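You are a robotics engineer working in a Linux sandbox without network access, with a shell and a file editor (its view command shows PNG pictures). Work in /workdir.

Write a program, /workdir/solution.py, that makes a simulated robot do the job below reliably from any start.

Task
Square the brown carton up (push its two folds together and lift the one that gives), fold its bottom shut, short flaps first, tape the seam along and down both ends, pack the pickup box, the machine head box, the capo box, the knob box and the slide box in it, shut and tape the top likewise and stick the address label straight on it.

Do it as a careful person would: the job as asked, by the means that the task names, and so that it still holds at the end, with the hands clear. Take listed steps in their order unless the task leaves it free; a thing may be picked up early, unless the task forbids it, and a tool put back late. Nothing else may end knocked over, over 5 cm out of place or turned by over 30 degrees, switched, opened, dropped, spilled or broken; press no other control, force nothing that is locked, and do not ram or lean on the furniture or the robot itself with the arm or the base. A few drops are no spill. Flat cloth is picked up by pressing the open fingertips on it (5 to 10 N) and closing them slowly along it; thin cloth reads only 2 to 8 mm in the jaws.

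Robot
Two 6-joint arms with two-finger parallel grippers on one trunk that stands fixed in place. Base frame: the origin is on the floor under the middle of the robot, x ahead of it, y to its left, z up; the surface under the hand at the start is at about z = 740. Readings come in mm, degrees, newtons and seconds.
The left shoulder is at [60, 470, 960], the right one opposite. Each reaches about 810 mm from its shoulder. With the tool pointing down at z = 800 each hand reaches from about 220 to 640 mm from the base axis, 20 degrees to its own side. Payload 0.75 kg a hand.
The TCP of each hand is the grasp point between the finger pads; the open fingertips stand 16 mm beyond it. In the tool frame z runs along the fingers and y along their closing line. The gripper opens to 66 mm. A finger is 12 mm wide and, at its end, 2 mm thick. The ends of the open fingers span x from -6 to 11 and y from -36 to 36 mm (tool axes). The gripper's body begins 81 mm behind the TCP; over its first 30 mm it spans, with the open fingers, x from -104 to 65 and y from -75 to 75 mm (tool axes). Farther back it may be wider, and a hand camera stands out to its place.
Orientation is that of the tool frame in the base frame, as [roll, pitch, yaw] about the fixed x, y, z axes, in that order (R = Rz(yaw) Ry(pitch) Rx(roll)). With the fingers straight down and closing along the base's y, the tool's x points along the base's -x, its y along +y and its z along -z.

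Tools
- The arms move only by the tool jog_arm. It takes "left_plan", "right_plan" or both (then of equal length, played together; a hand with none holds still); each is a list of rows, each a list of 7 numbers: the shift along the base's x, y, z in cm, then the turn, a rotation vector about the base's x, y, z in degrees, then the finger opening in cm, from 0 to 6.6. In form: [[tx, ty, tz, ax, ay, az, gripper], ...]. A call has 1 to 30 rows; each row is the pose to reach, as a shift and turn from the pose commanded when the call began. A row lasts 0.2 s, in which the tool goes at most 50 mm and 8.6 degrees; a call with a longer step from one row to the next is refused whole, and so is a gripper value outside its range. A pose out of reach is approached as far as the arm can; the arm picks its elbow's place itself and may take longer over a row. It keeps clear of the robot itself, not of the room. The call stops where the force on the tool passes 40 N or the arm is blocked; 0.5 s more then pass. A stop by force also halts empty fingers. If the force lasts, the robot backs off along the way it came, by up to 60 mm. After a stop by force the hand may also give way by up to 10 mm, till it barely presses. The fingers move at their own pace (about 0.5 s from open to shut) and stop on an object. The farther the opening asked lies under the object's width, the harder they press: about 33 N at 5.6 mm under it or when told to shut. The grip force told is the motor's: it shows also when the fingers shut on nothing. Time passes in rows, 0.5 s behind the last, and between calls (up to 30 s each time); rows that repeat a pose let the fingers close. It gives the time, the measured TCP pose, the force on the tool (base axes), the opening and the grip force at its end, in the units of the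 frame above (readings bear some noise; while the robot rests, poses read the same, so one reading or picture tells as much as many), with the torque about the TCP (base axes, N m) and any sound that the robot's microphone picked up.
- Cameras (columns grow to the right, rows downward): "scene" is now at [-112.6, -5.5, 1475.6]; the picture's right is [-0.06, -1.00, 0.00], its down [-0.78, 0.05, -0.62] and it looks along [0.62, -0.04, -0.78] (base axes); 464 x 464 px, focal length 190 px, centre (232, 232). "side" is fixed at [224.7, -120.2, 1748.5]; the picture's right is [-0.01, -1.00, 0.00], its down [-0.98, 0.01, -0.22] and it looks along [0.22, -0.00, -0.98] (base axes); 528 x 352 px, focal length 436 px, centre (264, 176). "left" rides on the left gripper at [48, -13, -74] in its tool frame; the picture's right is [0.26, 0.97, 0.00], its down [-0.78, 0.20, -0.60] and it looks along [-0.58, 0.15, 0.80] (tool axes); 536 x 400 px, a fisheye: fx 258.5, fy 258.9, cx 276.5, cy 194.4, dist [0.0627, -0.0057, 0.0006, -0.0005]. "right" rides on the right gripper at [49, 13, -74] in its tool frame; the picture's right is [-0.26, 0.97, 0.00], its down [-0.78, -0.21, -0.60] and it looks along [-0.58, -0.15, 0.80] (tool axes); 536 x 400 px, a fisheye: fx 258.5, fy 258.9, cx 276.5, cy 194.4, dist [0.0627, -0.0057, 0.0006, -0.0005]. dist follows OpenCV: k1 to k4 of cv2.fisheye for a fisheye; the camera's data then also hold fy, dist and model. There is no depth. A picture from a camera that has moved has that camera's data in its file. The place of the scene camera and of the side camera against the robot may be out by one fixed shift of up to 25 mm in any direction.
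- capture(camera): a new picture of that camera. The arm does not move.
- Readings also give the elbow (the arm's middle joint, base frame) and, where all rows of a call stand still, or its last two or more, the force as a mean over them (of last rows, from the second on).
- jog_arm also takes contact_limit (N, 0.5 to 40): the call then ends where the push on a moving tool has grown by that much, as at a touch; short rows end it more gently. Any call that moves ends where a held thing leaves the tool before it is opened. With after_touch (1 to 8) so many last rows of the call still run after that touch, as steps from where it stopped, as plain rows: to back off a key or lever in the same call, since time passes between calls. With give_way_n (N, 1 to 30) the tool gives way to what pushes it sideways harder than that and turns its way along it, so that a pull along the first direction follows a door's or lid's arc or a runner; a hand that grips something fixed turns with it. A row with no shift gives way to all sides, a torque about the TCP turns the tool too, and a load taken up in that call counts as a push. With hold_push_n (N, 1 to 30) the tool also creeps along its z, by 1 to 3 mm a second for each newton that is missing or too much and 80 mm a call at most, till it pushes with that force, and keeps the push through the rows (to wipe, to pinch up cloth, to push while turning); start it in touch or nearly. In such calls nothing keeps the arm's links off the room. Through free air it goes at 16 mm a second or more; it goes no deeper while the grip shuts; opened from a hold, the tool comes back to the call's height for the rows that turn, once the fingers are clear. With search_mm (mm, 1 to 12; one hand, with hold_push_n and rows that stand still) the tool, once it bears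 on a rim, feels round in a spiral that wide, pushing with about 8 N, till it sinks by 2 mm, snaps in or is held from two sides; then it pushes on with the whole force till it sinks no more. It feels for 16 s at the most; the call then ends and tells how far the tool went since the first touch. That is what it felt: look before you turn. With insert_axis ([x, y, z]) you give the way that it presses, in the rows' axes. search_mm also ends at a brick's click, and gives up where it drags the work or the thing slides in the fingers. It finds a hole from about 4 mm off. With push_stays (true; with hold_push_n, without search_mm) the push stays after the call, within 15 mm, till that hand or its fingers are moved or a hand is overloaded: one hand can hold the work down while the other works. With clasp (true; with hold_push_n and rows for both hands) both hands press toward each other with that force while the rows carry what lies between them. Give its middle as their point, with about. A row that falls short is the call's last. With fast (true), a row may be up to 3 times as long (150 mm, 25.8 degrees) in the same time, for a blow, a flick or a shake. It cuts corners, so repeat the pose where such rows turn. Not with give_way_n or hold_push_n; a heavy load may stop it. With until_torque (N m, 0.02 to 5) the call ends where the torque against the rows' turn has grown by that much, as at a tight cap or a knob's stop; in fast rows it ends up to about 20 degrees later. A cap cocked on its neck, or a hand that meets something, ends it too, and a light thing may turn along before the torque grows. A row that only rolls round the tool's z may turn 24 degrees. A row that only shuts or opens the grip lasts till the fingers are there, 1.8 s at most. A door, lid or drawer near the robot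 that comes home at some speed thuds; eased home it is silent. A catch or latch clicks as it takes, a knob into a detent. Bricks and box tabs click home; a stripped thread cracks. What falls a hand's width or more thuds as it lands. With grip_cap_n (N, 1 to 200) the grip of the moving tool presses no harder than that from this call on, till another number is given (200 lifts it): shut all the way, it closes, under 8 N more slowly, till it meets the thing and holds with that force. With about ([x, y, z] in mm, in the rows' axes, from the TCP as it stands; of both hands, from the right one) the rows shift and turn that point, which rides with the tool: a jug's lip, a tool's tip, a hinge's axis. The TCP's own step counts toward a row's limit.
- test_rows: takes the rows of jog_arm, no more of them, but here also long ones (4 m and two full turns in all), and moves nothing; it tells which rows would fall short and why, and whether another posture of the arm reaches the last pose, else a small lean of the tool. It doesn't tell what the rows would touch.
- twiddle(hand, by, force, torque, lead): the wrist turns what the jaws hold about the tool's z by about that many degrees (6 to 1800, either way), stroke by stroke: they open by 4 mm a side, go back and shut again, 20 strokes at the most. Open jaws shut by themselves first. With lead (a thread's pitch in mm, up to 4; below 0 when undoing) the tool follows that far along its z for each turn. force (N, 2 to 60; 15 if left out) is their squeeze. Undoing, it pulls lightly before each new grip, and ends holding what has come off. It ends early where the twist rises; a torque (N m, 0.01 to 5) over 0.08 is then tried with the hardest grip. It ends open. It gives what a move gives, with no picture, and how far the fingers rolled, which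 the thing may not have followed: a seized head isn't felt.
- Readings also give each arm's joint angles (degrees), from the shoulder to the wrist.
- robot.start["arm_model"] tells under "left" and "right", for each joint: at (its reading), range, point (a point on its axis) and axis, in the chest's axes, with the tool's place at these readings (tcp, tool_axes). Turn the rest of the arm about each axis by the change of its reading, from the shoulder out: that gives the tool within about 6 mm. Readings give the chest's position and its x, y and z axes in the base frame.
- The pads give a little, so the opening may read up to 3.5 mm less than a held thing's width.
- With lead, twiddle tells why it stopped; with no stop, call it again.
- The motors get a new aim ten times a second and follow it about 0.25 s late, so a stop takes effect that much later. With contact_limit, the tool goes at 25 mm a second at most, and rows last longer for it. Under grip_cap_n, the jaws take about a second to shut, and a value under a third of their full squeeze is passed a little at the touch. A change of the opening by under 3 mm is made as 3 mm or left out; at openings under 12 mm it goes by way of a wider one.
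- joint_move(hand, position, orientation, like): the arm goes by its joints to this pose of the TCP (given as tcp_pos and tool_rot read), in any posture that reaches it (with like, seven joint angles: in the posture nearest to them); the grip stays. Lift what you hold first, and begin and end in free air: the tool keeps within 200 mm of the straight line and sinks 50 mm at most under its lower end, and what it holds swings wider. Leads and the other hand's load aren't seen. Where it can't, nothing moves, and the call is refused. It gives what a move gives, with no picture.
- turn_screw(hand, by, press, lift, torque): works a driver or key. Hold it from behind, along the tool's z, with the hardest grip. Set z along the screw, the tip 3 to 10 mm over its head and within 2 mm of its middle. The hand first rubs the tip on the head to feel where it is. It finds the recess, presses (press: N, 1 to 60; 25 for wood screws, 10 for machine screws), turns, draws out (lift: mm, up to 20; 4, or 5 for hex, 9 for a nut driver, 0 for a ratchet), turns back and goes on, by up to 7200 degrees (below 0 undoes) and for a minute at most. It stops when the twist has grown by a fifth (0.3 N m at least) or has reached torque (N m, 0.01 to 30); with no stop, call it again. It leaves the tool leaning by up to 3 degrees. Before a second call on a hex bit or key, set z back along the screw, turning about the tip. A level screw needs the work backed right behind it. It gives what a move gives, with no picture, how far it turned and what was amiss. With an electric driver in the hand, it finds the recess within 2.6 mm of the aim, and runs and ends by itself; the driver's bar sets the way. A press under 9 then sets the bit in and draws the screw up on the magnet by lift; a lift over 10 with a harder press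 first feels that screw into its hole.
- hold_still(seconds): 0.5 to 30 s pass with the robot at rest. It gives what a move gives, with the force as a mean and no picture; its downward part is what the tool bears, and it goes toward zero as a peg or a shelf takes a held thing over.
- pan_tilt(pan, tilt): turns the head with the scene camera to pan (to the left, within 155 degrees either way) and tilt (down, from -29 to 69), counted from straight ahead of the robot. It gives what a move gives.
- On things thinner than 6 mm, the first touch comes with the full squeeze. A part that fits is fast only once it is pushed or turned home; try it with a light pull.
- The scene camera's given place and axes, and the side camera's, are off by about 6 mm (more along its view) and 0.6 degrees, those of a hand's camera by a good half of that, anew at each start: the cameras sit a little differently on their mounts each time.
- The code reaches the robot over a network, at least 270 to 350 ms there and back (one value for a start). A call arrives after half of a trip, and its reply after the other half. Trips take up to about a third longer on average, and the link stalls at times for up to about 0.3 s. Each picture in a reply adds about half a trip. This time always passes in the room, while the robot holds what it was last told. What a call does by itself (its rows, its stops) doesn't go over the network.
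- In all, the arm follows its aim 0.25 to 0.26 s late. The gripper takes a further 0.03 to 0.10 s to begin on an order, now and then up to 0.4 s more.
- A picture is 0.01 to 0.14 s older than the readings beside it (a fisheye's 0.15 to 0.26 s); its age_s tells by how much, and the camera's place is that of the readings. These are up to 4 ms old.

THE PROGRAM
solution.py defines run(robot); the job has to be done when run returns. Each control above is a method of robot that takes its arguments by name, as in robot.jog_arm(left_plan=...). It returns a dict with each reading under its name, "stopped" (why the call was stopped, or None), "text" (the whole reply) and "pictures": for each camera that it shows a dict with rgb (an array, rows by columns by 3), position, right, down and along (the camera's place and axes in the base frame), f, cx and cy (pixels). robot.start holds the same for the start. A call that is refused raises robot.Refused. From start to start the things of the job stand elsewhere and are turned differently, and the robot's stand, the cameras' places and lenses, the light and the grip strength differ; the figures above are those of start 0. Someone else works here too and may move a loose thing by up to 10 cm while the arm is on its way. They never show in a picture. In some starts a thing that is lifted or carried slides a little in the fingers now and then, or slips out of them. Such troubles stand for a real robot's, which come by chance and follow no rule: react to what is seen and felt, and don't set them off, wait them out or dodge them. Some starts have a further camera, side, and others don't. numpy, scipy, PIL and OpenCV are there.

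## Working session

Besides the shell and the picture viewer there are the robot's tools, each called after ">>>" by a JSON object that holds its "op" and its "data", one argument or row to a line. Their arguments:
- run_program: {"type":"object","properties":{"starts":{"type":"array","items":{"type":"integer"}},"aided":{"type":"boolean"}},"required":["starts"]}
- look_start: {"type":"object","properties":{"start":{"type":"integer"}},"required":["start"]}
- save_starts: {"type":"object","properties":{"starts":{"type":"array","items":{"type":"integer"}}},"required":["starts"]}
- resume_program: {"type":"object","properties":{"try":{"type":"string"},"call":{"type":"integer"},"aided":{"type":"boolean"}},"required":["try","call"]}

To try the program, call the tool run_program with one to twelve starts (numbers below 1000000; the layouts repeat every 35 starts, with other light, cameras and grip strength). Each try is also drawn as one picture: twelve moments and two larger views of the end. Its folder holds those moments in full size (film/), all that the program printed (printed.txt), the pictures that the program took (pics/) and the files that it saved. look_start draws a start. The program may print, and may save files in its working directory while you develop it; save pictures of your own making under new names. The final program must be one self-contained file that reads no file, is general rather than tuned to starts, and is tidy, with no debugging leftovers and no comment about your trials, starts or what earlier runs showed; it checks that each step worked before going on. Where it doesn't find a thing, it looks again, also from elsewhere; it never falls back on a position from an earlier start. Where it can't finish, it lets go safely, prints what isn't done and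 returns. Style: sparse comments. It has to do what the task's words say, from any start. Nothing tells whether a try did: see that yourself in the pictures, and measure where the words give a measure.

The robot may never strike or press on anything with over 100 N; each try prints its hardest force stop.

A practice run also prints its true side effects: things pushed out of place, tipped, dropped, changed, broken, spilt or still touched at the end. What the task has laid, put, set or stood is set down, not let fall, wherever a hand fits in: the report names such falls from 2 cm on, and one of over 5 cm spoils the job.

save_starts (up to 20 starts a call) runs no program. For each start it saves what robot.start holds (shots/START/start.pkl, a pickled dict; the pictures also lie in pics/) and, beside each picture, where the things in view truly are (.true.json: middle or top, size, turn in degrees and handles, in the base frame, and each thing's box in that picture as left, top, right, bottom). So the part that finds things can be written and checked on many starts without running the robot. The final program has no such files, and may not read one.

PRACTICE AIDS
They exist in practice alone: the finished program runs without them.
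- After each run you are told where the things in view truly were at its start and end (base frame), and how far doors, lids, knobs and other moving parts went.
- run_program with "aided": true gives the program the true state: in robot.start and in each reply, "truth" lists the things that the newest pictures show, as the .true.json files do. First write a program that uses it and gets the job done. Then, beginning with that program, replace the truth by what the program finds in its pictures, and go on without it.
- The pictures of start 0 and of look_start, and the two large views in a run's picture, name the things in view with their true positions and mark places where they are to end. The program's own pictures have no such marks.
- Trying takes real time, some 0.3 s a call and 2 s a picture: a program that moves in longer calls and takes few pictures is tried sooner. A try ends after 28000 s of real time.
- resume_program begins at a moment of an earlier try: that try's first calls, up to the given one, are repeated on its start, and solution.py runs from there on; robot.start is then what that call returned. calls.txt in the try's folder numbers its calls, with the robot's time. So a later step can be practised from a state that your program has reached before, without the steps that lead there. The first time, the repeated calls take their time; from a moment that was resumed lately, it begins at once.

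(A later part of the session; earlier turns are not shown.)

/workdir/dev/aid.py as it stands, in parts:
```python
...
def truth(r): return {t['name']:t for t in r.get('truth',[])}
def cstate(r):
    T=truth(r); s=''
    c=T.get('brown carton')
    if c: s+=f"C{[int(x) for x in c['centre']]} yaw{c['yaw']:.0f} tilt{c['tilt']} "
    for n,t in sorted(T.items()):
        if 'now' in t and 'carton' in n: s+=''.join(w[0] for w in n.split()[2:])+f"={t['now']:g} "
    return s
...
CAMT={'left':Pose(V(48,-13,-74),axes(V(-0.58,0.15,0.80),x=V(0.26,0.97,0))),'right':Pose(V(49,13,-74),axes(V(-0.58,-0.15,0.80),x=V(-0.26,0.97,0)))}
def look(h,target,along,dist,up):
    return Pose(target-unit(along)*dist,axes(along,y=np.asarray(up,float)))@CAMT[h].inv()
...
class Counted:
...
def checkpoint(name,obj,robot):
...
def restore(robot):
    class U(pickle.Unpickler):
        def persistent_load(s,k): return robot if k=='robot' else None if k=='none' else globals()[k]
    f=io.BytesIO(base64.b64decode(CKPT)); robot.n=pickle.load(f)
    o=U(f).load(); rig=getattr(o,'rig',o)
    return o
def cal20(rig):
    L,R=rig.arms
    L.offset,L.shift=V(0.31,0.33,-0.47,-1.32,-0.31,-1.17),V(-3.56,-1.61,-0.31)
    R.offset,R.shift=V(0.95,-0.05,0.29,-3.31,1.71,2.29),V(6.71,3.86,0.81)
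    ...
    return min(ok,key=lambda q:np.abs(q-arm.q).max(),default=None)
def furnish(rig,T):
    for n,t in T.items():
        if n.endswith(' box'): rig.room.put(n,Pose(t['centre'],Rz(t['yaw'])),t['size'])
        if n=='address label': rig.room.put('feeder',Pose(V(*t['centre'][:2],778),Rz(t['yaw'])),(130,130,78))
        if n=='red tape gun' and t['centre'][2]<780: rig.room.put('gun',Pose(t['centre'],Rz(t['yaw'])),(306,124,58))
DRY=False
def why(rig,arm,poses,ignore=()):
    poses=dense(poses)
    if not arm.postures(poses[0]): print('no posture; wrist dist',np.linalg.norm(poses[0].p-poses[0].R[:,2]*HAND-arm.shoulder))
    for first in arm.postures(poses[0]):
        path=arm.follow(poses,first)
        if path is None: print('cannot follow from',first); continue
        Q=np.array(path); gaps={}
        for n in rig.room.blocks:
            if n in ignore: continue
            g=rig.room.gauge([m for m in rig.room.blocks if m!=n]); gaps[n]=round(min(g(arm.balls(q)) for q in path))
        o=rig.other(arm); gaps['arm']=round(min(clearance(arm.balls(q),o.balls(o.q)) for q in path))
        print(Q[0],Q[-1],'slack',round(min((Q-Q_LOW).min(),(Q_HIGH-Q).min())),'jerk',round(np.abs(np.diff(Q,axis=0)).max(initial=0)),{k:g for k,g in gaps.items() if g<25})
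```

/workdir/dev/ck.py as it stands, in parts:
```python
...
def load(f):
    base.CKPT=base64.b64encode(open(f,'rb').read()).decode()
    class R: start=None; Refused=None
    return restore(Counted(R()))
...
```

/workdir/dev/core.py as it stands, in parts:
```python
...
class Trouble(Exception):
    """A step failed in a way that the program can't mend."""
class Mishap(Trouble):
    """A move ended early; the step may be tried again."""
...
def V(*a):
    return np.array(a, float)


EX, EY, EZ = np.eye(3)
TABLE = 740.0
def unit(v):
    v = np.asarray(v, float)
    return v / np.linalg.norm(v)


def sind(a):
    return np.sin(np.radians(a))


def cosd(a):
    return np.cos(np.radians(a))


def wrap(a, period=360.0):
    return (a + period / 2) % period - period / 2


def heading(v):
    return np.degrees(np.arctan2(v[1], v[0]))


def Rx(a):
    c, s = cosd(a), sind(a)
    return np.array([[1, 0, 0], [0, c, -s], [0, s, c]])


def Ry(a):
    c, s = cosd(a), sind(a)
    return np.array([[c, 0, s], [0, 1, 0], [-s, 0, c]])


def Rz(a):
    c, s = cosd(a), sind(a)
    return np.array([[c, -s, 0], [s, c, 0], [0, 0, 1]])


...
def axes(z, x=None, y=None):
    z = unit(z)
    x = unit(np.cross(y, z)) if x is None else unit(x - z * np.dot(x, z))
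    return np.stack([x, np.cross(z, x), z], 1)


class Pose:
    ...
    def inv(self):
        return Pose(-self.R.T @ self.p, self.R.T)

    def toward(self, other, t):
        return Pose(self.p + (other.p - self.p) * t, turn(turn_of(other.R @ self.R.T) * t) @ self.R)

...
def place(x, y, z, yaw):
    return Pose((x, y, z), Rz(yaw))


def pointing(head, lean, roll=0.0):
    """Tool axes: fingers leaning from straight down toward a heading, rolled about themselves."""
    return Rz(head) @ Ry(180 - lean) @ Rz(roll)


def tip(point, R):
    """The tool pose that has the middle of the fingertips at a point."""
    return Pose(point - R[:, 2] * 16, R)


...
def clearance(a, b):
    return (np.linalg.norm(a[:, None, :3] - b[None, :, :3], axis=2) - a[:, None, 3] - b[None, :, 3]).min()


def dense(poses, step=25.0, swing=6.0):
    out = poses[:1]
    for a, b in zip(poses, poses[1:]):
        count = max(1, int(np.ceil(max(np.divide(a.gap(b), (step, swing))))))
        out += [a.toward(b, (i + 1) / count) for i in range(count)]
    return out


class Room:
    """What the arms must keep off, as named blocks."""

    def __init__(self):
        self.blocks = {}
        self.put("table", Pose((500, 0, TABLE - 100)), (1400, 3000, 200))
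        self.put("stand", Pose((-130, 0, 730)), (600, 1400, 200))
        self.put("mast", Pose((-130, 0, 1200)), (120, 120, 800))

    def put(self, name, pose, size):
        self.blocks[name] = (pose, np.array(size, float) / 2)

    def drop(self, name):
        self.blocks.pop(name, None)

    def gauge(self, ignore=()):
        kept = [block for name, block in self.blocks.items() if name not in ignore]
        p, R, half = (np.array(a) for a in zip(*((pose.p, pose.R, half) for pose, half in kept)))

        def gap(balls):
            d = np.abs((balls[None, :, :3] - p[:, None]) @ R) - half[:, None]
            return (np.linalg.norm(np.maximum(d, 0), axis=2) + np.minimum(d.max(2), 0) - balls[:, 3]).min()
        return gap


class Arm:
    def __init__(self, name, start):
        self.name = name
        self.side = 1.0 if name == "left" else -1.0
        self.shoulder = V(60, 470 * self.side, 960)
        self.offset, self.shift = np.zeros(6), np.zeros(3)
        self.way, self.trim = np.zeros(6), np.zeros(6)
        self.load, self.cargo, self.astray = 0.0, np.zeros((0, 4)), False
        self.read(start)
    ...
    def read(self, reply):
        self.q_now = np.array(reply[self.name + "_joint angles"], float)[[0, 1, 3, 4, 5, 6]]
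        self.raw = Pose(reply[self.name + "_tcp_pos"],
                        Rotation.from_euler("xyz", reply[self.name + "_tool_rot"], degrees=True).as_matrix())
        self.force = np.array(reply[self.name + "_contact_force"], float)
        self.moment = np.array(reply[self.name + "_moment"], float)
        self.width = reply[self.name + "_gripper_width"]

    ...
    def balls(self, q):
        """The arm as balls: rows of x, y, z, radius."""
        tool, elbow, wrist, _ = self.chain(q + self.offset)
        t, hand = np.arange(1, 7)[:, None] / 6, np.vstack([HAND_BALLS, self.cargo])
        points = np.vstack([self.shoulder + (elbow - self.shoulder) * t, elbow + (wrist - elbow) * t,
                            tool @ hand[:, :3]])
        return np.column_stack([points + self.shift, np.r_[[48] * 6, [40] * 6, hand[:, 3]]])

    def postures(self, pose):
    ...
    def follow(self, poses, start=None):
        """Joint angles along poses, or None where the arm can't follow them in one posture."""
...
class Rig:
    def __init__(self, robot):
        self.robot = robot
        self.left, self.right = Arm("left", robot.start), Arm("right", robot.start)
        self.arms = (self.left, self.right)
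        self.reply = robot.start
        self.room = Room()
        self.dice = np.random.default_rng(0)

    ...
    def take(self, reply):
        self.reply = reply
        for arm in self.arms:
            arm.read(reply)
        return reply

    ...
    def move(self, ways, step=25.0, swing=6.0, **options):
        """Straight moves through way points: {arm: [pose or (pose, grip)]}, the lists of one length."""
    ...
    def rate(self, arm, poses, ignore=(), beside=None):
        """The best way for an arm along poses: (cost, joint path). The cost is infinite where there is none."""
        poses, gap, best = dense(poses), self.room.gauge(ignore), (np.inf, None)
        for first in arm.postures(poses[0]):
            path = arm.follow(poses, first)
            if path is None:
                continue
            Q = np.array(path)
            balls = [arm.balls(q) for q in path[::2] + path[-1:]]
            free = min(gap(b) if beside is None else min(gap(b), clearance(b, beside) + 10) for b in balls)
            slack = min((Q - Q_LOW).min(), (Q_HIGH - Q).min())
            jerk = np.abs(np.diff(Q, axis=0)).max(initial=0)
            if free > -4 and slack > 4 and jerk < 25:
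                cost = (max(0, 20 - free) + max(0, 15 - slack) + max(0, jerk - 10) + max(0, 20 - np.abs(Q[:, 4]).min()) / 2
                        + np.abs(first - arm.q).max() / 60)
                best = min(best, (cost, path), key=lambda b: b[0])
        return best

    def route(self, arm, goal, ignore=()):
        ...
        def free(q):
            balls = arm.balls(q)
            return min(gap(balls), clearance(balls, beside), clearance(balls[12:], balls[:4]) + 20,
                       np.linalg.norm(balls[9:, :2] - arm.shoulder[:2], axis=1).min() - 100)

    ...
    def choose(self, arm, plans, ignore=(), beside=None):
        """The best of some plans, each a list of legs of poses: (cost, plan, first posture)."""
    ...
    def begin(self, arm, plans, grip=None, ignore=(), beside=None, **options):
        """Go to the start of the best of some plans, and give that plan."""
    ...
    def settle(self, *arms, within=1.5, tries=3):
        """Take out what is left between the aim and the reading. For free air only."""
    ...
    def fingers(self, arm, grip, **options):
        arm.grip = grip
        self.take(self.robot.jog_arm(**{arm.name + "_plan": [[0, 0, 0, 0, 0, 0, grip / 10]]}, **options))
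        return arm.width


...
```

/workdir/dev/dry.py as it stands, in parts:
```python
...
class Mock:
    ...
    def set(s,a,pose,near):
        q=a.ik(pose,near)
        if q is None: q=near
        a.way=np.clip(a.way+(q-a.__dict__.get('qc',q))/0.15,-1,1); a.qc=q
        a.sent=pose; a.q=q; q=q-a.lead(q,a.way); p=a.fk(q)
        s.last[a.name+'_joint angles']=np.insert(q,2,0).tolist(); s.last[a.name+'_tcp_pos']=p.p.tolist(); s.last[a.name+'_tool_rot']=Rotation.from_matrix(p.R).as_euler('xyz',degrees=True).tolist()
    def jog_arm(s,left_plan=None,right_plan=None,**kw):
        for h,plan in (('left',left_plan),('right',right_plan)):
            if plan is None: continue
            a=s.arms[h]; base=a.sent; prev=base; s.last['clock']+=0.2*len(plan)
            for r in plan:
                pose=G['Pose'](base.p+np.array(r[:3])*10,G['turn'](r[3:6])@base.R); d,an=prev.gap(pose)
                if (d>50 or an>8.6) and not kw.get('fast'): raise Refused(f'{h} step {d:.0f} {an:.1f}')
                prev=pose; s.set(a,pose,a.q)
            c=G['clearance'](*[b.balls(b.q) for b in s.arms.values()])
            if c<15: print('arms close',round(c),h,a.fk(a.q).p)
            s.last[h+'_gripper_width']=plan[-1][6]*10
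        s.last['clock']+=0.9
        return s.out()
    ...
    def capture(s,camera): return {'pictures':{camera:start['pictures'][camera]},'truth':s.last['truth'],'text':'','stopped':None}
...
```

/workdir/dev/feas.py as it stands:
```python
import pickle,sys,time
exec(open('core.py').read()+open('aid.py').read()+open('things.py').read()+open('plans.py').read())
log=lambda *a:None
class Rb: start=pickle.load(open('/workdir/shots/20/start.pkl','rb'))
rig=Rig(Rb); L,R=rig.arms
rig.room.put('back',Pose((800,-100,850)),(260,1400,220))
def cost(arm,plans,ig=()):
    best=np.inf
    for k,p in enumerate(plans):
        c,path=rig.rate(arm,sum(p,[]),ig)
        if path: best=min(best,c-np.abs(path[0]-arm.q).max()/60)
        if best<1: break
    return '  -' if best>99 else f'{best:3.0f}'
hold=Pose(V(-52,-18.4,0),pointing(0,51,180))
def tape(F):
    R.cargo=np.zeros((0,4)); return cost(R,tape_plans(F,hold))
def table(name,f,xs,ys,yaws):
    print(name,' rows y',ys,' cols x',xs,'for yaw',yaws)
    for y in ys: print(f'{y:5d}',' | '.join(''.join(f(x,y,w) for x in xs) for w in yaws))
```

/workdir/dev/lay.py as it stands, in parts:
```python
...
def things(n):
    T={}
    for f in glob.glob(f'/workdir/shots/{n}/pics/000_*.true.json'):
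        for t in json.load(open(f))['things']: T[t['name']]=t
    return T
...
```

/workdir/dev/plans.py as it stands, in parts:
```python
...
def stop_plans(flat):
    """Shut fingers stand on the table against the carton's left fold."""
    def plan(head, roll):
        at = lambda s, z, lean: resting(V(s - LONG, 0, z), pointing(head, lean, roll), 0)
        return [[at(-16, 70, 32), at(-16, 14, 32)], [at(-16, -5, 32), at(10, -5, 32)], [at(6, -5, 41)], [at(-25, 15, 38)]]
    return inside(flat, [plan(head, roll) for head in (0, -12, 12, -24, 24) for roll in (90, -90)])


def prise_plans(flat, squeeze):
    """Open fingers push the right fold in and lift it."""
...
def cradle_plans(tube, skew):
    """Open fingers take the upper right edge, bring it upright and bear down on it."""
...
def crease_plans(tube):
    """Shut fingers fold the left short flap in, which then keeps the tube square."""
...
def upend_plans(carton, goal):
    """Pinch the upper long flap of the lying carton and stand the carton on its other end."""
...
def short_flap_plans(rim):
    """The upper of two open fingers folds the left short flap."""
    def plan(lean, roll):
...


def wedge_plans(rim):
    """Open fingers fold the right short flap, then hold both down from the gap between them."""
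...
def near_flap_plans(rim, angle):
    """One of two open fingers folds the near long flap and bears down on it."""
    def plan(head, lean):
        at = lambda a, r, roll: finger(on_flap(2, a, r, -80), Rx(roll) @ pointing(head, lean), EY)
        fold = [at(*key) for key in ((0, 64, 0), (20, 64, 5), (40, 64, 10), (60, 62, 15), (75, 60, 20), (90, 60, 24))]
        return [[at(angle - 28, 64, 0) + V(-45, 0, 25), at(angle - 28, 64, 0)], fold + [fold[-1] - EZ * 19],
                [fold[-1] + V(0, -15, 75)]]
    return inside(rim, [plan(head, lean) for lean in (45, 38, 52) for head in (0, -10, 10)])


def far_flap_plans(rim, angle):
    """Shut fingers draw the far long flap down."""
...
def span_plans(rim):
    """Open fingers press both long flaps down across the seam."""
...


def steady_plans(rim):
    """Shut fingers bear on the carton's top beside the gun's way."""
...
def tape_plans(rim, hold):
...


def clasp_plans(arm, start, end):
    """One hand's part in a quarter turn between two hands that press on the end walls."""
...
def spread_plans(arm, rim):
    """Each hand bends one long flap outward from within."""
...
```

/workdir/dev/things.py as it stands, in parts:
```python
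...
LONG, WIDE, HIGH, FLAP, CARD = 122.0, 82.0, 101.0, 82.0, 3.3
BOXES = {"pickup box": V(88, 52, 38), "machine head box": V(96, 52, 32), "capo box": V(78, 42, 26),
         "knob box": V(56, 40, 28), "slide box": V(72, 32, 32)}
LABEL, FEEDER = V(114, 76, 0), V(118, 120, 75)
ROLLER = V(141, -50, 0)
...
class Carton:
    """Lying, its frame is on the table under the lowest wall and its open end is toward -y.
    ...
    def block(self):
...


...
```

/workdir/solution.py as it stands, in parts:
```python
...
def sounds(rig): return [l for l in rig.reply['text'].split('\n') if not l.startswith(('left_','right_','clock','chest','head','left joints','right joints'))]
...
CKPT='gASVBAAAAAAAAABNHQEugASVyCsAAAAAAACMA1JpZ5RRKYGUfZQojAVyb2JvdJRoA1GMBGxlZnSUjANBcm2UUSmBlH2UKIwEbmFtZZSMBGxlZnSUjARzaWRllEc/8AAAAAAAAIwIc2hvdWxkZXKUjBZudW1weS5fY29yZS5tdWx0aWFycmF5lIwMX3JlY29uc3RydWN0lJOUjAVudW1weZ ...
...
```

```bash
cd /workdir/dev; python3 - <<'E'
s=open('core.py').read()
a=s.index('class Room:'); b=s.index('class Arm:')
s=s[:a]+'''def gauge(blocks):
    """For blocks given as (pose, size): a function that tells how far each of some balls is from the nearest."""
    p, R, half = (np.array(a) for a in zip(*((pose.p, pose.R, np.divide(size, 2)) for pose, size in blocks)))

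    def gaps(balls):
        d = np.abs((balls[None, :, :3] - p[:, None]) @ R) - half[:, None]
        return (np.linalg.norm(np.maximum(d, 0), axis=2) + np.minimum(d.max(2), 0)).min(0) - balls[:, 3]
    return gaps


class Room(dict):
    """What the arms must keep off, as named blocks."""

    def __init__(self):
        super().__init__(table=(Pose((500, 0, TABLE - 100)), (1400, 3000, 200)),
                         stand=(Pose((-130, 0, 730)), (600, 1400, 200)), mast=(Pose((-130, 0, 1200)), (120, 120, 800)))

    def gauge(self, ignore=()):
        return gauge([block for name, block in self.items() if name not in ignore])


'''+s[b:]
s=s.replace("free = min(gap(b) if beside is None else min(gap(b), clearance(b, beside) + 10) for b in balls)",
"balls = np.vstack(balls)\n            free = min(gap(balls).min(), np.inf if beside is None else clearance(balls, beside) + 10)")
s=s.replace("return min(gap(balls), clearance(balls, beside)","return min(gap(balls).min(), clearance(balls, beside)")
open('core.py','w').write(s)
s=open('aid.py').read()
a=s.index('def furnish('); b=s.index('DRY=False')
s=s[:a]+s[b:]
s=s.replace("rig.room.blocks","rig.room").replace("min(g(arm.balls(q)) for q in path)","min(g(arm.balls(q)).min() for q in path)")
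open('aid.py','w').write(s)
s=open('feas.py').read()
s=s.replace("rig.room.put('back',Pose((800,-100,850)),(260,1400,220))","rig.room['back']=(Pose((800,-100,850)),(260,1400,220))")
open('feas.py','w').write(s)
s=open('plans.py').read()
s=s.replace("for lean in (45, 38, 52) for head in (0, -10, 10)])\n\n\ndef far","for head in (0, -10, 10, -20) for lean in (45, 38, 52)])\n\n\ndef far")
s+='''

def drag_plans(arm, start, end, x):
    """Fingertips press on the flat carton and take it along."""
    way = [start.toward(end, t) for t in (0.25, 0.5, 0.75, 1)]
    spot = V(x, 0, 9)
    lag = 7 * unit(end @ spot - start @ spot + EZ * 1e-6)

    def plan(head, lean, roll):
        R = pointing(heading((start @ spot + end @ spot) / 2 - arm.shoulder) + head, lean, roll)
        at = lambda frame, z: tip(frame @ spot + EZ * z, R)
        return [[at(start, 75), at(start, 15)], [at(start, -9)], [at(frame, -9) + lag for frame in way],
                [at(end, -6), at(end, 75)]]
    return [plan(head, lean, roll) for lean in (8, 16, 24) for head in (0, 30, -30) for roll in (0, 180)]


def box_holds(size, upright=False):
    """Ways to take a box, the plainest first: (tool in the box's frame before the fingers shut, and after)."""
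    def hold(end, lean, roll, skew, tilt, along=0.0):
        R = pointing(0, lean, roll)
        after = tip(V(along + 8 * sind(lean), 0, size[2] / 2 - 17), R)
        before = Pose((0, 0, 0), Rz(skew) @ Rx(tilt)) @ after + EZ * 28 * abs(sind(tilt))
        flip = place(0, 0, 0, end)
        return flip @ before, flip @ after
    if upright:
        return [hold(end, lean, 180, 0, 0, -min(16, size[0] / 2 - 18) - 8 * sind(lean))
                for lean in (0, 10, 18) for end in (0, 180)]
    keys = [(end, lean, roll, skew, tilt) for end in (0, 180) for lean in (0, 14, 28, 40, 50) for roll in (0, 180)
            for skew in (0, 12, -12, 24, -24, 36, -36) for tilt in (0, 14, -14)
            if size[1] / cosd(skew) / cosd(tilt) + 16 * abs(sind(skew)) + 20 * abs(sind(tilt)) < 58 and (lean < 45 or roll == 0)]
    return [hold(*key) for key in sorted(keys, key=lambda k: k[1] / 10 + abs(k[3]) / 5 + abs(k[4]) / 2 + k[2] / 400)]


def finger_balls(tool, opening):
    points = [(0, side * (opening / 2 + out), z) for side in (1, -1) for out, z in ((2, 10), (7, -8))]
    return np.column_stack([tool @ np.array(points), [5, 9] * 2])


def gun_plans(gun):
    def plan(lean):
        tool = gun @ Pose((-52, -18.4, 0), pointing(0, lean, 180))
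        return [[tool + EZ * 100, tool + EZ * 50], [tool + EZ * 2], [tool + EZ * 80, tool + EZ * 150]]
    return [plan(lean) for lean in (48, 44, 53, 40)]


def label_holds():
    return [tip(V(17 - LABEL[0] / 2, 0, 0), pointing(0, 63, roll) @ Ry(skew))
            for skew in (0, 15, -15, 30, -30) for roll in (90, -90)]


def peel_plan(label, hold):
    at = lambda back, z: label @ (hold + V(-back, 0, z))
    return [[at(70, 50), at(40, 3)], [at(0, 3)], [at(10, 6), at(60, 20), at(105, 40), at(115, 130)]]


def lay_plan(spot, hold):
    """The drooping label meets the carton with its free end first."""
    at = lambda ahead, z: spot @ (hold + V(ahead, 0, z))
    return [[at(27, 110), at(27, 80)], [at(27, 64), at(18, 50), at(8, 32), at(2, 16), at(0, 6)], [at(-18, 11), at(-50, 16), at(-90, 70)]]


def dab_plans(spot):
    """Shut fingertips press the label down, a strip at a time; a wipe would drag the carton along."""
    def plan(head, lean, roll):
        at = lambda x, z: tip(V(x, 0, z), pointing(head, lean, roll))
        dabs = lambda xs: [at(x, z) for x in xs for z in (12, -8, 12)]
        return [[at(75, 80), at(60, 30)], dabs((46, 30, 14)) + [at(0, 12), at(0, -8)],
                [at(0, 12)] + dabs((-14, -27, -39, -50, 52, 38, 22, 7)), [at(10, 80)]]
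    return inside(spot, [plan(head, lean, roll) for head in (150, 180, 120) for lean in (30, 20, 40) for roll in (0, 90, -90)])
'''
open('plans.py','w').write(s)
E
cat > job.py <<'E'


# ---------------------------------------------------------------- the job

WORK = place(378, -182, 0, -50)
GUN_BALLS = np.array([(25, 7, 0, 62), (141, -50, 0, 30), (90, -30, 0, 35), (-130, -18, 0, 20)], float)
STACKS = (("machine head box", "capo box", "knob box"), ("pickup box", "slide box"))


class Job:
    def __init__(self, robot):
        self.rig = Rig(robot)
        self.left, self.right = self.rig.arms
        self.room, self.eyes = self.rig.room, Eyes(self.rig)
        self.hold, self.packed = None, {}

    @property
    def carton(self):
        return self.eyes.carton

    def steps(self):
        return [("find the things", self.survey), ("make room", self.make_room), ("square the carton up", self.square),
                ("stand it bottom up", self.upend), ("fold the bottom shut", self.fold_shut), ("tape the bottom", self.tape),
                ("turn it on its side", self.turn_on_side), ("stand it upright", self.upend), ("spread the flaps", self.spread),
                ("pack the boxes", self.pack), ("fold the top shut", self.fold_shut), ("tape the top", self.tape),
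                ("stick the label on", self.label)]

    # -- small means

    def retry(self, action, times, failure):
        """Repeat an action till it tells that its aim is reached."""
        for attempt in range(times):
            try:
                if action(attempt):
                    return
            except Mishap as mishap:
                print("trying again:", mishap)
                log('MISHAP', mishap)
                self.draw_back()
        raise Trouble(failure)

    def draw_back(self):
        for arm in self.rig.arms:
            for way in (EZ * 70 - arm.aim.R[:, 2] * 40, EZ * 70, -arm.aim.R[:, 2] * 60):
                if arm.aim.p[2] < 1020 and arm.follow(dense([arm.aim, arm.aim + way])):
                    with suppress(Mishap):
                        self.rig.move({arm: arm.aim + way}, step=12)
                    break

    def stand_back(self, *arms):
        for arm in arms or self.rig.arms:
            eye = V(330, 190, 1090) if arm is self.left else V(330, -560, 1130)
            if np.linalg.norm(self.eyes.eye(arm) - eye) > 60 or arm.grip < 66:
                self.eyes.aim(arm, WORK @ V(0, 0, 830), [eye, eye + V(-30, 30 * arm.side, 20)])

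    def together(self, ways, **options):
        """Both hands through their legs at once, whatever the legs' lengths."""
        count = max(map(len, ways.values()))
        self.rig.move({arm: [way[min(k, len(way) - 1)] for k in range(count)] for arm, way in ways.items()}, **options)

    def heard(self):
        return re.findall(r"rip|snap", " ".join(self.rig.sounds))

    def survey(self):
        self.eyes.survey()

    # -- the small boxes

    def outline(self, pose, size, margin):
        """Balls along the middle of a box."""
        xs = np.linspace(-1, 1, 3) * (size[0] - size[1]) / 2
        return np.column_stack([pose @ (xs[:, None] * EX), np.full(3, size[1] * 0.65 + margin)])

    def spots(self, name, centre, zones=()):
        """Free places for a box on the table, the nearest to a point first."""
        size = self.eyes.sizes[name]
        gaps = gauge([block for other, block in self.room.items() if other not in ("table", "stand", name)] + list(zones))
        grid = [V(x, y, TABLE + size[2] / 2) for x in range(250, 600, 20) for y in range(-120, 480, 20)]
        for point in sorted(grid, key=lambda p: np.linalg.norm(p[:2] - centre)):
            for yaw in range(0, 360, 30):
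                spot = place(*point, yaw)
                if gaps(self.outline(spot, size, 22)).min() > 0 and self.eyes.bare(self.outline(spot, size, 8)):
                    yield spot

    def reachable(self, arm, tool, name, ignore=(), height=85):
        if not arm.postures(tool):
            return False
        return self.rig.rate(arm, [tool + EZ * height, tool], ("table", name, *ignore))[0] < 26

    def pickable(self, name, arm, holds, box=None):
        box, size = box or self.eyes.boxes[name], self.eyes.sizes[name]
        gaps = self.room.gauge(("table", name))
        for least in (3, -4):
            for before, after in holds:
                room = gaps(finger_balls(box @ before, min(66, size[1] + 24))).min()
                if room > least and (least > 0 or room <= 3) and self.reachable(arm, box @ before, name):
                    yield before, after

    def carry(self, name, arm, holds, goal, ignore=()):
        """Take a box and set it down where goal() tells. False where it is elsewhere than thought, or lost."""
        (before, after), size, rig = holds, self.eyes.sizes[name], self.rig
        opening, box = 66 if before.gap(after)[1] > 1 else min(66, size[1] + 24), self.eyes.boxes[name]
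        rig.begin(arm, [[[box @ before + EZ * 85, box @ before]]], opening, ("table", name))
        rig.settle(arm)
        seen = self.eyes.look_at_box(name, arm)
        if seen is None or seen.gap(box)[0] > 25 or seen.gap(box)[1] > 20:
            return False
        rig.move({arm: seen @ before + EZ * 32})
        rig.settle(arm)
        rig.move({arm: seen @ before}, step=8)
        width = rig.fingers(arm, 0)
        note(self, 'gripped ' + name, arm)
        if not size[1] - 7 < width < size[1] + 6:
            rig.fingers(arm, 66)
            raise Mishap(f"the {name} isn't gripped")
        del self.room[name]
        arm.load, arm.cargo = 0.1, self.outline(after.inv(), size, 0)
        try:
            rig.move({arm: arm.aim + EZ * 100}, step=16, carrying=True)
            tool = goal() @ after
            rig.begin(arm, [[[tool + EZ * (935 - tool.p[2] if ignore else 70), tool + EZ * 20]]], None,
                      ("table", *ignore), carrying=True)
            rig.settle(arm)
            if arm.width < size[1] - 9:
                raise Mishap(f"the {name} slipped out")
            tool = goal(arm) @ self.eyes.box_in_hand(name, arm, after)
            rig.move({arm: tool + EZ * 22}, step=12, carrying=True)
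            rig.settle(arm)
            note(self, 'over', arm)
            rig.move({arm: tool - EZ * 2}, step=5, carrying=True)
            note(self, 'down', arm)
        finally:
            if arm.width < size[1] - 9 or arm.now.p[2] < TABLE + 110:
                arm.load, arm.cargo = 0.0, np.zeros((0, 4))
        self.eyes.put_box(name, arm.now @ after.inv())
        rig.fingers(arm, min(66, size[1] + 16))
        rig.move({arm: arm.aim + EZ * (935 - arm.aim.p[2] if ignore else 80)}, step=15)
        return True

    def relocate(self, name, centre, zones=(), suits=lambda spot: True):
        """Move a box to a free place on the table with whichever arm can."""
        box = self.eyes.boxes[name]
        spots = list(islice(filter(suits, self.spots(name, centre, zones)), 150))
        for arm in sorted(self.rig.arms, key=lambda a: np.linalg.norm(box.p - a.shoulder) - 120 * a.side):
            for holds in islice(self.pickable(name, arm, box_holds(self.eyes.sizes[name])), 8):
                spot = next((spot for spot in spots if self.reachable(arm, spot @ holds[1], name, height=70)), None)
                if spot is not None:
                    log('relocate', name, arm.name, box.p, spot.p, spot.yaw)
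                    self.stand_back(self.rig.other(arm))
                    self.carry(name, arm, holds, lambda *_: spot)
                    return True
        return False

    def clear(self, zones):
        def step(_):
            gaps = gauge(zones)
            inside = [(gaps(self.outline(box, self.eyes.sizes[name], 0)).min(), name) for name, box in self.eyes.boxes.items()]
            names = [name for gap, name in sorted(inside, reverse=True) if gap < 0]
            for name in names:
                if self.relocate(name, V(380, 260), zones) or self.relocate(name, V(290, 20)):
                    self.eyes.look_at_boxes()
                    return False
            return True
        self.retry(step, 16, "the boxes are in the carton's way")

    # -- squaring up

    def flat_spot(self):
        """A place for the flat carton, near to where it is, at which both hands can open it."""
        now, ignore = self.carton.frame, ("table", "carton", *BOXES)
        gaps = self.room.gauge(ignore + ("stand",))
        edge = np.array([(x, y, 5) for x in np.linspace(-LONG, LONG + 2 * WIDE, 9) for y in np.linspace(-133, 133, 7)])
        moved = lambda spot: np.linalg.norm(spot @ edge - now @ edge, axis=1).mean()
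        spots = [now] + [place(x, y, TABLE, yaw) for x in range(370, 451, 20) for y in range(-250, -99, 15)
                         for yaw in (np.clip(now.yaw, -100, -76), -88, -76)]
        best = (np.inf, None)
        for spot in sorted(spots, key=moved):
            cost = moved(spot) / 12 + (0 if spot is now else 4)
            if cost < best[0] and gaps(np.column_stack([spot @ edge, np.zeros(len(edge))])).min() > (0 if spot is now else 14):
                for arm, plans in ((self.left, stop_plans(spot)), (self.right, prise_plans(spot, 44)),
                                   (self.left, crease_plans(spot)),
                                   (self.right, upend_plans(Carton(spot, skew=86), WORK + EZ * 922))):
                    if cost < best[0]:
                        cost += self.rig.choose(arm, plans, ignore)[0]
                best = min(best, (cost, spot), key=lambda b: b[0])
        if best[1] is None:
            raise Trouble("there is no place to open the carton")
        log('flat spot', best[0], now.p, now.yaw, best[1].p, best[1].yaw)
        return best[1]

    def make_room(self):
        start, goal = self.carton.frame, self.flat_spot()
        zones = [(start.toward(goal, t) @ Pose((WIDE, 0, 0)), (440, 300, 200)) for t in np.linspace(0, 1, 5)]
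        zones += [(goal @ Pose((-LONG - 70, -25, 0)), (170, 170, 200)), (WORK + EZ * TABLE, (350, 270, 200))]
        self.clear(zones)

        def step(attempt):
            self.stand_back()
            now = self.eyes.look_at_carton().frame
            gap, twist = now.gap(goal)
            if gap < 12 + 3 * attempt and twist < 5 + attempt:
                return True
            self.drag(now, goal, twist > 4 + attempt)
        self.retry(step, 7, "the flat carton doesn't slide")

    def drag(self, start, goal, turning):
        rig, ignore = self.rig, ("table", "carton")
        goal = start.toward(goal, min(1, 35 / max(start.gap(goal)[1], 1)))
        plans = {self.left: drag_plans(self.left, start, goal, -70), self.right: drag_plans(self.right, start, goal, 190)}
        if not turning or any(rig.choose(arm, plans[arm], ignore)[1] is None for arm in plans):
            middle = V(WIDE, 0, 0)
            plans = {self.right: drag_plans(self.right, start, start + (goal @ middle - start @ middle), WIDE)}
        legs = {arm: rig.begin(arm, plans[arm], 40, ignore) for arm in plans}
        for k, step in enumerate((20, 5, 8, 12)):
            rig.move({arm: legs[arm][k] for arm in legs}, step=step)

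    def square(self):
        def step(attempt):
            self.stand_back()
            skew = self.eyes.look_at_carton().skew
            if skew > 78:
                return True
            self.prise(attempt) if skew < 22 else self.crease()
        self.retry(step, 8, "the carton doesn't square up")

    def set_stop(self, plans, grip):
        """The left hand's stop and the right hand's start, both from a close look."""
        rig, ignore = self.rig, ("table", "carton")
        for first in (True, False):
            frame = self.carton.frame
            stop = rig.begin(self.left, stop_plans(frame), 0, ignore)
            legs = rig.begin(self.right, plans(frame), grip, ignore)
            rig.settle(*rig.arms)
            if first and self.eyes.look_at_carton().frame.gap(frame)[0] < 1.5:
                break
        rig.move({self.left: stop[0][1], self.right: legs[0][1]}, step=12)
        rig.settle(*rig.arms)
        return stop, legs

    def prise(self, attempt):
        rig, left, right = self.rig, self.left, self.right
        stop, (_, touch, lift, swing, leave) = self.set_stop(lambda frame: prise_plans(frame, 44 + 4 * min(attempt, 3)), 66)
        rig.move({left: stop[1], right: touch}, step=4)
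        note(self, 'touch', left, right)
        rig.move({right: lift}, step=4)
        note(self, 'lifted', left, right)
        if (right.now.p - right.aim.p) @ self.carton.frame.R[:, 0] < 30:
            self.together({left: stop[2], right: swing}, step=8)
            note(self, 'swung', left, right)
            self.carton.skew = 42.0
        else:
            leave = lift[::-1] + [touch[0] + EZ * 10]
        rig.move({right: leave}, step=10)
        rig.move({left: [stop[3][0], stop[0][0]], right: [right.aim + EZ * 15, right.aim + EZ * 60]}, step=12)

    def crease(self):
        rig, left, right = self.rig, self.left, self.right
        stop, (_, cradle, leave) = self.set_stop(lambda frame: cradle_plans(frame, self.carton.skew), 45)
        rig.move({left: [stop[1][0], stop[2][0]]}, step=4)
        rig.move({right: cradle}, step=6)
        note(self, 'cradled', left, right)
        rig.move({left: [stop[3][0], stop[3][0] + EZ * 60]}, step=10)
        self.eyes.expect(skew=90)
        rig.begin(left, crease_plans(self.carton.frame), 0, ("carton",))
        rig.settle(left)
        tube = self.eyes.look_at_carton()
        if abs(tube.skew - 90) < 12:
            near, fold, back = rig.begin(left, crease_plans(tube.frame), 0, ("carton",))
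            rig.move({left: near + fold}, step=8)
            note(self, 'creased', left, right)
            rig.move({left: back}, step=12)
            self.eyes.expect(skew=86, flaps=(50, 0, 0, 0))
        rig.move({right: leave}, step=5)

    # -- turning it

    def upend(self):
        rig, arm = self.rig, self.right

        def step(_):
            self.stand_back()
            carton = self.eyes.look_at_carton()
            if carton.standing:
                return True
            goal = WORK + EZ * (TABLE + HIGH + (CARD / 2 if carton.floored else FLAP - 1))
            _, (pinch,), carry, (down,), leave = rig.begin(arm, upend_plans(carton, goal), 34, ("carton",))
            rig.settle(arm)
            rig.move({arm: pinch}, step=10)
            if not 0.5 < rig.fingers(arm, 0) < 7 and not DRY:
                rig.fingers(arm, 34)
                rig.move({arm: pinch @ Pose((0, 0, -70))})
                return False
            arm.load = 0.1
            rig.move({arm: carry}, step=10, swing=4)
            note(self, 'upended', arm)
            rig.move({arm: down - EZ * 2}, step=4)
            arm.load = 0.0
            rig.fingers(arm, 34)
            self.eyes.expect(frame=goal, standing=True)
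            rig.move({arm: leave}, step=12)
        self.retry(step, 4, "the carton isn't stood on end")

    def turn_on_side(self):
        rig = self.rig

        def step(_):
            self.stand_back()
            carton = self.eyes.look_at_carton()
            if not carton.standing:
                return True
            goal = place(425, -175, TABLE, -68)
            start, end = carton.frame - EZ * 64, goal + EZ * (WIDE + 2) + goal.R[:, 1] * (HIGH / 2 - 64)
            legs = {arm: rig.begin(arm, clasp_plans(arm, start, end), 0, ("carton",)) for arm in rig.arms}
            rig.move({arm: legs[arm][0][1] for arm in legs})
            rig.settle(*rig.arms)
            for k, size in ((1, 6), (2, 10), (3, 4)):
                rig.move({arm: legs[arm][k] for arm in legs}, step=size, swing=4)
                note(self, f'clasp{k}', *rig.arms)
            along = goal.R[:, 0]
            drift = {arm: (arm.now.p - arm.aim.p) - along * ((arm.now.p - arm.aim.p) @ along) for arm in legs}
            rig.move({arm: [arm.aim + drift[arm]] + [pose + drift[arm] for pose in legs[arm][4]] for arm in legs}, step=5)
            self.eyes.expect(frame=goal, standing=False, flaps=(0, 0, 0, 0), floored=True)
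        self.retry(step, 4, "the carton isn't turned over")

    # -- flaps

    def spread(self):
        rig = self.rig

        def step(_):
            self.stand_back()
            carton = self.eyes.look_at_carton()
            if carton.flaps[2:].max() < -14:
                return True
            legs = {arm: rig.begin(arm, spread_plans(arm, carton.frame), 0, ("carton",)) for arm in rig.arms}
            rig.settle(*rig.arms)
            for k in range(3):
                rig.move({arm: legs[arm][k] for arm in legs}, step=8)
                note(self, f'spread{k}', *rig.arms)
            self.eyes.expect(flaps=(0, 0, -28, -28))
        self.retry(step, 4, "the flaps don't stay open")

    def fold_shut(self):
        def step(_):
            self.stand_back()
            carton = self.eyes.look_at_carton()
            if carton.flaps[2:].min() > 40:
                return True
            if carton.flaps[2] < 30:
                self.fold_short_and_near()
            self.fold_far()
        self.retry(step, 4, "the flaps don't stay folded")

    def fold_short_and_near(self):
        rig, left, right, carton = self.rig, self.left, self.right, self.carton
        first = rig.begin(left, short_flap_plans(carton.frame), 66, ("carton",))
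        second = rig.begin(right, wedge_plans(carton.frame), 66, ("carton",))
        rig.settle(left, right)
        if carton.flaps[0] > 25:
            rig.move({left: [first[1][1] + EZ * 50] + first[1][2:]}, step=8)
            rig.move({right: second[0][1:] + second[1]}, step=8)
        else:
            rig.move({left: first[0][1:] + first[1], right: second[0][1:] + second[1]}, step=8)
        note(self, 'short flaps', left, right)
        rig.move({right: second[2]}, step=5)
        note(self, 'wedge', left, right)
        rig.move({left: first[2]}, step=12)
        self.eyes.expect(flaps=(90, 90, *carton.flaps[2:]))
        rig.begin(left, near_flap_plans(carton.frame, carton.flaps[2]), 66, ("carton",))
        carton = self.eyes.look_at_carton()
        if carton.flaps[:2].min() < 72:
            raise Mishap("a short flap has sprung up")

    def fold_far(self):
        rig, left, right = self.rig, self.left, self.right
        near, fold, leave = rig.begin(left, near_flap_plans(self.carton.frame, self.carton.flaps[2]), 66, ("carton",))
        rig.move({left: near[1:] + fold}, step=8)
        note(self, 'near flap', left, right)
        rig.move({right: right.aim + V(0, 0, max(0, self.carton.frame.p[2] + 112 - right.aim.p[2]))}, step=12)
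        self.eyes.expect(flaps=(90, 90, 90, self.carton.flaps[3]))
        carton = self.eyes.look_at_carton()
        near, fold, back = rig.begin(right, far_flap_plans(carton.frame, carton.flaps[3]), 0, ("carton",))
        rig.move({right: near[1:] + fold}, step=6)
        note(self, 'far flap', left, right)
        rig.move({right: back}, step=12)
        rig.move({left: leave}, step=8)
        self.eyes.expect(flaps=(90, 90, 50, 50))

    # -- taping

    def fetch_gun(self):
        rig, arm = self.rig, self.right

        def step(_):
            gun = self.eyes.gun
            near, grip, lift = rig.begin(arm, gun_plans(gun), 55, ("gun", "table"))
            rig.settle(arm)
            if self.eyes.look_at_gun().gap(gun)[0] > 20:
                return False
            near, grip, lift = rig.begin(arm, gun_plans(self.eyes.gun), 55, ("gun", "table"))
            rig.move({arm: near[1]})
            rig.settle(arm)
            rig.move({arm: grip}, step=10)
            if not 15 < rig.fingers(arm, 0) < 45 and not DRY:
                rig.fingers(arm, 55)
                raise Mishap("the tape gun isn't gripped")
            note(self, 'gun gripped', arm)
            del self.room["gun"]
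            self.hold, arm.load = self.eyes.gun.inv() @ arm.now, 0.5
            rig.move({arm: lift}, step=10)
            arm.cargo = np.column_stack([self.hold.inv() @ GUN_BALLS[:, :3], GUN_BALLS[:, 3]])
            return True
        self.retry(step, 5, "the tape gun isn't picked up")

    def return_gun(self):
        rig, arm = self.rig, self.right
        tool = self.eyes.gun_home @ self.hold
        rig.begin(arm, [[[tool + EZ * 120, tool]]], None, ("table",))
        rig.move({arm: tool + EZ * 25})
        rig.settle(arm)
        rig.move({arm: tool - EZ * 3}, step=4)
        arm.load, arm.cargo, self.hold = 0.0, np.zeros((0, 4)), None
        rig.fingers(arm, 55)
        rig.move({arm: tool + EZ * 100})
        self.eyes.put_gun(self.eyes.gun_home)

    def tape(self):
        self.fetch_gun()
        self.retry(self.run_tape, 3, "the tape doesn't stick")
        self.return_gun()

    def run_tape(self, _):
        rig, left, right, eyes = self.rig, self.left, self.right, self.eyes
        way = lambda: tape_plans(self.carton.frame, self.hold)
        rig.begin(right, way(), None, ("carton",))
        self.hold = eyes.gun_in_hand(right, self.hold)
        eyes.look_at_carton()
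        near, press, leave = rig.begin(left, span_plans(self.carton.frame), 66, ("carton",))
        rig.settle(left)
        rig.move({left: near[1:] + press}, step=8)
        note(self, 'span', left)
        eyes.expect(flaps=(90, 90, 90, 90))
        if eyes.look_at_carton().flaps[2:].min() < 75:
            raise Mishap("the long flaps aren't pressed down")
        near, first, second, off = way()[0]
        rig.move({right: near}, step=15)
        rig.settle(right)
        rig.sounds.clear()
        for pose in first: rig.move({right: pose}, step=5, swing=2.5); note(self, 'tape', right, roller=True)
        rig.move({left: leave}, step=8)
        ahead = np.vstack([right.balls(q) for q in right.follow(dense([right.aim] + second + off))[::3]])
        rig.begin(left, steady_plans(self.carton.frame), 0, ("carton",), ahead)
        eyes.look_at_carton()
        _, press, leave = rig.begin(left, steady_plans(self.carton.frame), 0, ("carton",), ahead)
        rig.move({left: press}, step=6)
        note(self, 'steady', left)
        _, _, second, off = way()[0]
        for pose in second: rig.move({right: pose}, step=5, swing=2.5); note(self, 'tape', right, roller=True)
        for pose in off: rig.move({right: pose}, step=8); note(self, 'off', right, roller=True)
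        rig.move({left: leave}, step=10)
        self.stand_back(left)
        return DRY or "snap" in self.heard()

    # -- packing

    def pack(self):
        for name in BOXES:
            self.retry(lambda _: self.pack_box(name), 8, f"the {name} isn't packed")

    def pack_box(self, name):
        eyes, arm = self.eyes, self.right
        eyes.look_at_boxes()
        size, side = eyes.sizes[name], int(name in STACKS[1])
        floor = sum(eyes.sizes[other][2] for other in STACKS[side] if other in self.packed)

        def goal(watcher=None, hold=None):
            if watcher:
                eyes.look_at_carton()
            return self.carton.frame @ place((2 * side - 1) * (40 + min(16, size[0] / 2 - 18)), 0,
                                             6 - HIGH + floor + size[2] / 2, end + 180 * (1 - side))

        def ways(box=None):
            for holds in self.pickable(name, arm, box_holds(size, True), box):
                yield holds, 0 if holds[1].p[0] < 0 else 180

        for holds, end in ways():
            if self.reachable(arm, goal() @ holds[1], name, ("carton",), 150):
                self.stand_back(self.left)
                if self.carry(name, arm, holds, goal, ("carton",)):
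                    self.packed[name] = eyes.boxes.pop(name)
                    del self.room[name]
                    return True
                return False
        centre = V(290, 10)
        if not self.relocate(name, centre, suits=lambda spot: spot.p[1] < 110 and any(ways(spot))):
            other = min(set(eyes.boxes) - {name}, key=lambda n: np.linalg.norm(eyes.boxes[n].p[:2] - centre), default=None)
            if other is None or not self.relocate(other, V(380, 280)):
                raise Trouble(f"the {name} is out of reach")

    # -- the label

    def label(self):
        rig, left, right, eyes = self.rig, self.left, self.right, self.eyes
        self.stand_back()
        spot = lambda: self.carton.frame @ Pose((0, -WIDE / 2, CARD / 2))
        eyes.look_at_carton()
        cost = lambda hold: (rig.choose(left, [peel_plan(eyes.label, hold)], ("feeder",))[0]
                             + rig.choose(left, [lay_plan(spot(), hold)], ("carton",))[0] + hold.gap(label_holds()[0])[0])
        hold = min(label_holds(), key=cost)
        near, pinch, peel = rig.begin(left, [peel_plan(eyes.label, hold)], 30, ("feeder",))
        rig.move({left: near[1]}, step=10)
        rig.settle(left)
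        rig.move({left: pinch}, step=8)
        rig.fingers(left, 0)
        rig.move({left: peel}, step=6)
        near, lay, leave = rig.begin(left, [lay_plan(spot(), hold)], None, ("carton",))
        _, first, second, away = rig.begin(right, dab_plans(spot()), 0, ("carton",))
        rig.move({left: near[1]})
        rig.settle(left, right)
        rig.move({left: lay}, step=6)
        note(self, 'laid', left)
        rig.move({right: first}, step=7)
        rig.fingers(left, 14)
        rig.move({left: leave}, step=5)
        rig.move({right: second + away}, step=7)
        self.stand_back()
        note(self, 'label', left)
E
cat > stub.py <<'E'
from contextlib import suppress
from itertools import islice
def note(job,tag,*arms,roller=False):
    rig=job.rig; F=job.carton.frame; x=''
    if roller: x=f"roller{F.inv()@(job.right.now@job.hold.inv()@ROLLER)} {job.heard().count('rip')}rip {'snap'*('snap' in job.heard())}"
    log(f"{tag} t{rig.reply['clock']:.0f}",*[f"{a.name[0]} e{F.R.T@(a.now.p-a.aim.p)} F{F.R.T@a.force} w{a.width:.0f}" for a in arms],x,'|',re.sub(r' (bw|rw)=[-0-9.]*','',cstate(rig.reply)))
class Eyes:
    def __init__(s,rig): s.rig=rig; s.room=rig.room; s.boxes={}; s.sizes=dict(BOXES); s.T={}
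    def see(s,*cams):
        if DRY: s.T=truth(s.rig.robot.start); return s.T
        s.T={}
        for c in cams: s.T.update(truth(s.rig.robot.capture(camera=c)))
        return s.T
    def eye(s,arm): return arm.aim@CAMT[arm.name].p
    def aim(s,arm,target,eyes):
        sight=Pose(CAMT[arm.name].p,axes(V(-0.3,0.08*arm.side,0.95),x=EX))
        s.rig.begin(arm,[[[Pose(e,axes(target-e,x=-EZ)@Rz(r))@sight.inv()]] for e in eyes for r in (0,30,-30,60,-60,90,-90,135,-135,180)],66)
    def survey(s):
        cal20(s.rig); T=s.see('scene','side'); s.room['back']=(Pose((800,-100,850)),(260,1400,220))
        s.look_at_boxes(True); t=T['address label']; s.label=place(*t['centre'],t['yaw']+90); s.room['feeder']=(s.label@Pose((14,0,-37)),(142,120,76))
        t=T['brown carton inside']; s.carton=Carton(place(*t['top'][:2],TABLE,t['yaw'])@Pose((0,44,0)),skew=2); s.expect()
        s.gun_home=place(584,-495,769,7); s.put_gun(s.gun_home)
    def put_gun(s,g): s.gun=g; s.room['gun']=(g,(306,124,58))
    def look_at_gun(s):
        t=s.see('right').get('red tape gun')
        if t and not DRY: s.put_gun(place(*t['centre'],t['yaw']))
        return s.gun
    def gun_in_hand(s,arm,hold):
        if DRY: return Pose(hold.p,hold.R@Ry(0))
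        g=s.see('right')['red tape gun']; T=arm.now.inv(); a,b=T@V(*g['centre']),T@V(*g['handles'][0])
        d=a-b; d[1]=0; x=unit(d); Rm=np.stack([x,-EY,np.cross(x,-EY)],1); h=Pose(b+x*93.5-EY*18.4,Rm).inv(); log('hold',h.p,h.gap(hold)); return h
    def put_box(s,n,p): p=place(*p.p[:2],TABLE+s.sizes[n][2]/2,p.yaw); s.boxes[n]=p; s.room[n]=(p,s.sizes[n])
    def look_at_boxes(s,first=False):
        if DRY and not first: return
        T=s.see('side')
        for n in BOXES if first else s.boxes:
            if n in T: s.put_box(n,place(*T[n]['centre'],T[n]['yaw']))
    def look_at_box(s,n,arm):
        t=s.see(arm.name).get(n)
        if t and not DRY: old=s.boxes[n].yaw; s.put_box(n,place(*t['centre'],old+wrap(t['yaw']-old,180)))
        return s.boxes[n]
    def box_in_hand(s,n,arm,hold): return hold
    def bare(s,b): return b[:,0].min()>275 and b[:,0].max()<600 and b[:,1].max()<340
    def expect(s,**k):
        for a,v in k.items(): setattr(s.carton,a,np.array(v,float) if a=='flaps' else v)
        s.room['carton']=s.carton.block()
    def look_at_carton(s):
        c=s.carton
        if not DRY:
            T=s.see('scene','side'); t=T['brown carton inside']; g=lambda n,d: T.get('brown carton '+n,{}).get('now',d)
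            skew=g('left wall',g('right wall',180-g('back wall',180-c.skew)))
            yaw=t['yaw']; z=t['top'][2]; st=z>900 or z<760; G=place(*t['top'][:2],TABLE,yaw)
            fl=('left','right','front','back')
            if st: fr=G@Pose((82*cosd(skew),0,182 if z>900 else 102.7))
            else: fr=G@Pose((0,-44 if c.floored else 44,0))
            if c.floored and st: fl=('left','right','back','front')
            c=s.carton=Carton(fr,st,skew,[g(f"{n} {'top' if c.floored else 'bottom'} flap",a) for n,a in zip(fl,c.flaps)],c.floored)
            log('  look',fr.p,round(yaw),st,skew,c.flaps)
        s.expect(); return c
def run(robot):
    robot=Counted(robot)
    job=restore(robot) if CKPT else Job(robot)
    steps=job.steps()
    for k in range(getattr(job,'next',0),min(len(steps),LAST+1)):
        log('=====',k,steps[k][0],'t',job.rig.reply['clock'],'call',robot.n); steps[k][1]()
        job.next=k+1; checkpoint(str(k+1),job,robot)
E
python3 - <<'E'
s=open('core.py').read()
s=s.replace("        self.reply = reply\n        for arm","        self.reply = reply\n        self.sounds += [line for line in reply[\"text\"].split(\"\\n\") if \"heard\" in line]\n        for arm")
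s=s.replace("        self.room = Room()\n","        self.room, self.sounds = Room(), []\n")
open('core.py','w').write(s)
E
cat > mk.sh <<'E'
#!/bin/bash
# mk.sh [-c ckpt.pkl] [-l last] files...
cd /workdir/dev; CK=None; LAST=99
if [ "$1" = "-c" ]; then CK="'$(base64 -w0 /workdir/$2)'"; python3 -c "import pickle;print('resume at call',pickle.load(open('/workdir/$2','rb')))"; shift; shift; fi
if [ "$1" = "-l" ]; then LAST=$2; shift; shift; fi
(cat core.py aid.py; echo "CKPT=$CK; LAST=$LAST"; cat things.py plans.py job.py "$@") > ../solution.py; python3 -m py_compile ../solution.py
E
sed -i "s/s.last\[h+'_gripper_width'\]=plan\[-1\]\[6\]\*10/s.last[h+'_gripper_width']=plan[-1][6]*10 or G.get('HELD',0)/" dry.py
sed -i 's/        width = rig.fingers(arm, 0)/        if DRY: globals()["HELD"] = size[1]\n        width = rig.fingers(arm, 0)/' job.py
./mk.sh stub.py && time python3 dry.py 20 2>&1 | tail -20; grep -vE '^(tape|off|CHECK)' /tmp/dry/log.txt | cut -c1-130 | grep -E '^(=|begin|MIS|flat|reloc)'
```

```text
Traceback (most recent call last):
  File "/workdir/dev/dry.py", line 48, in <module>
    m=Mock(); M['run'](m); print('dry ok, clock',round(m.last['clock']))
              ~~~~~~~~^^^
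  File "/workdir/solution.py", line 1502, in run
    log('=====',k,steps[k][0],'t',job.rig.reply['clock'],'call',robot.n); steps[k][1]()
                                                                          ~~~~~~~~~~~^^
  File "/workdir/solution.py", line 1102, in make_room
    start, goal = self.carton.frame, self.flat_spot()
                                     ~~~~~~~~~~~~~~^^
  File "/workdir/solution.py", line 1097, in flat_spot
    raise Trouble("there is no place to open the carton")
<run_path>.Trouble: there is no place to open the carton
===== 0 find the things t 0.0 call 0
===== 1 make room t 0.0 call 0
real	0m4.531s
user	0m4.168s
sys	0m0.122s
```

```bash
cd /workdir/dev; sed -i 's/^                        cost += self.rig.choose(arm, plans, ignore)\[0\]/&; DBG(spot.p, spot.yaw, cost)/' job.py; echo 'DBG=print' > dbg.py; ./mk.sh stub.py dbg.py && python3 dry.py 20 2>&1 | head -12;  sed -i 's/; DBG(spot.p, spot.yaw, cost)//' job.py
```

```text
[ 448.8 -114.4  740. ] -72.0 1.7170948109128084
[ 448.8 -114.4  740. ] -72.0 inf
[ 450. -115.  740.] -76.0 7.497510609425124
[ 450. -115.  740.] -76.0 inf
[ 450. -115.  740.] -76.0 7.497510609425124
[ 450. -115.  740.] -76.0 inf
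[ 450. -100.  740.] -76.0 8.32501002632465
[ 450. -100.  740.] -76.0 inf
[ 450. -100.  740.] -76.0 8.32501002632465
[ 450. -100.  740.] -76.0 inf
[ 450. -130.  740.] -76.0 9.544065822789877
[ 450. -130.  740.] -76.0 inf
```

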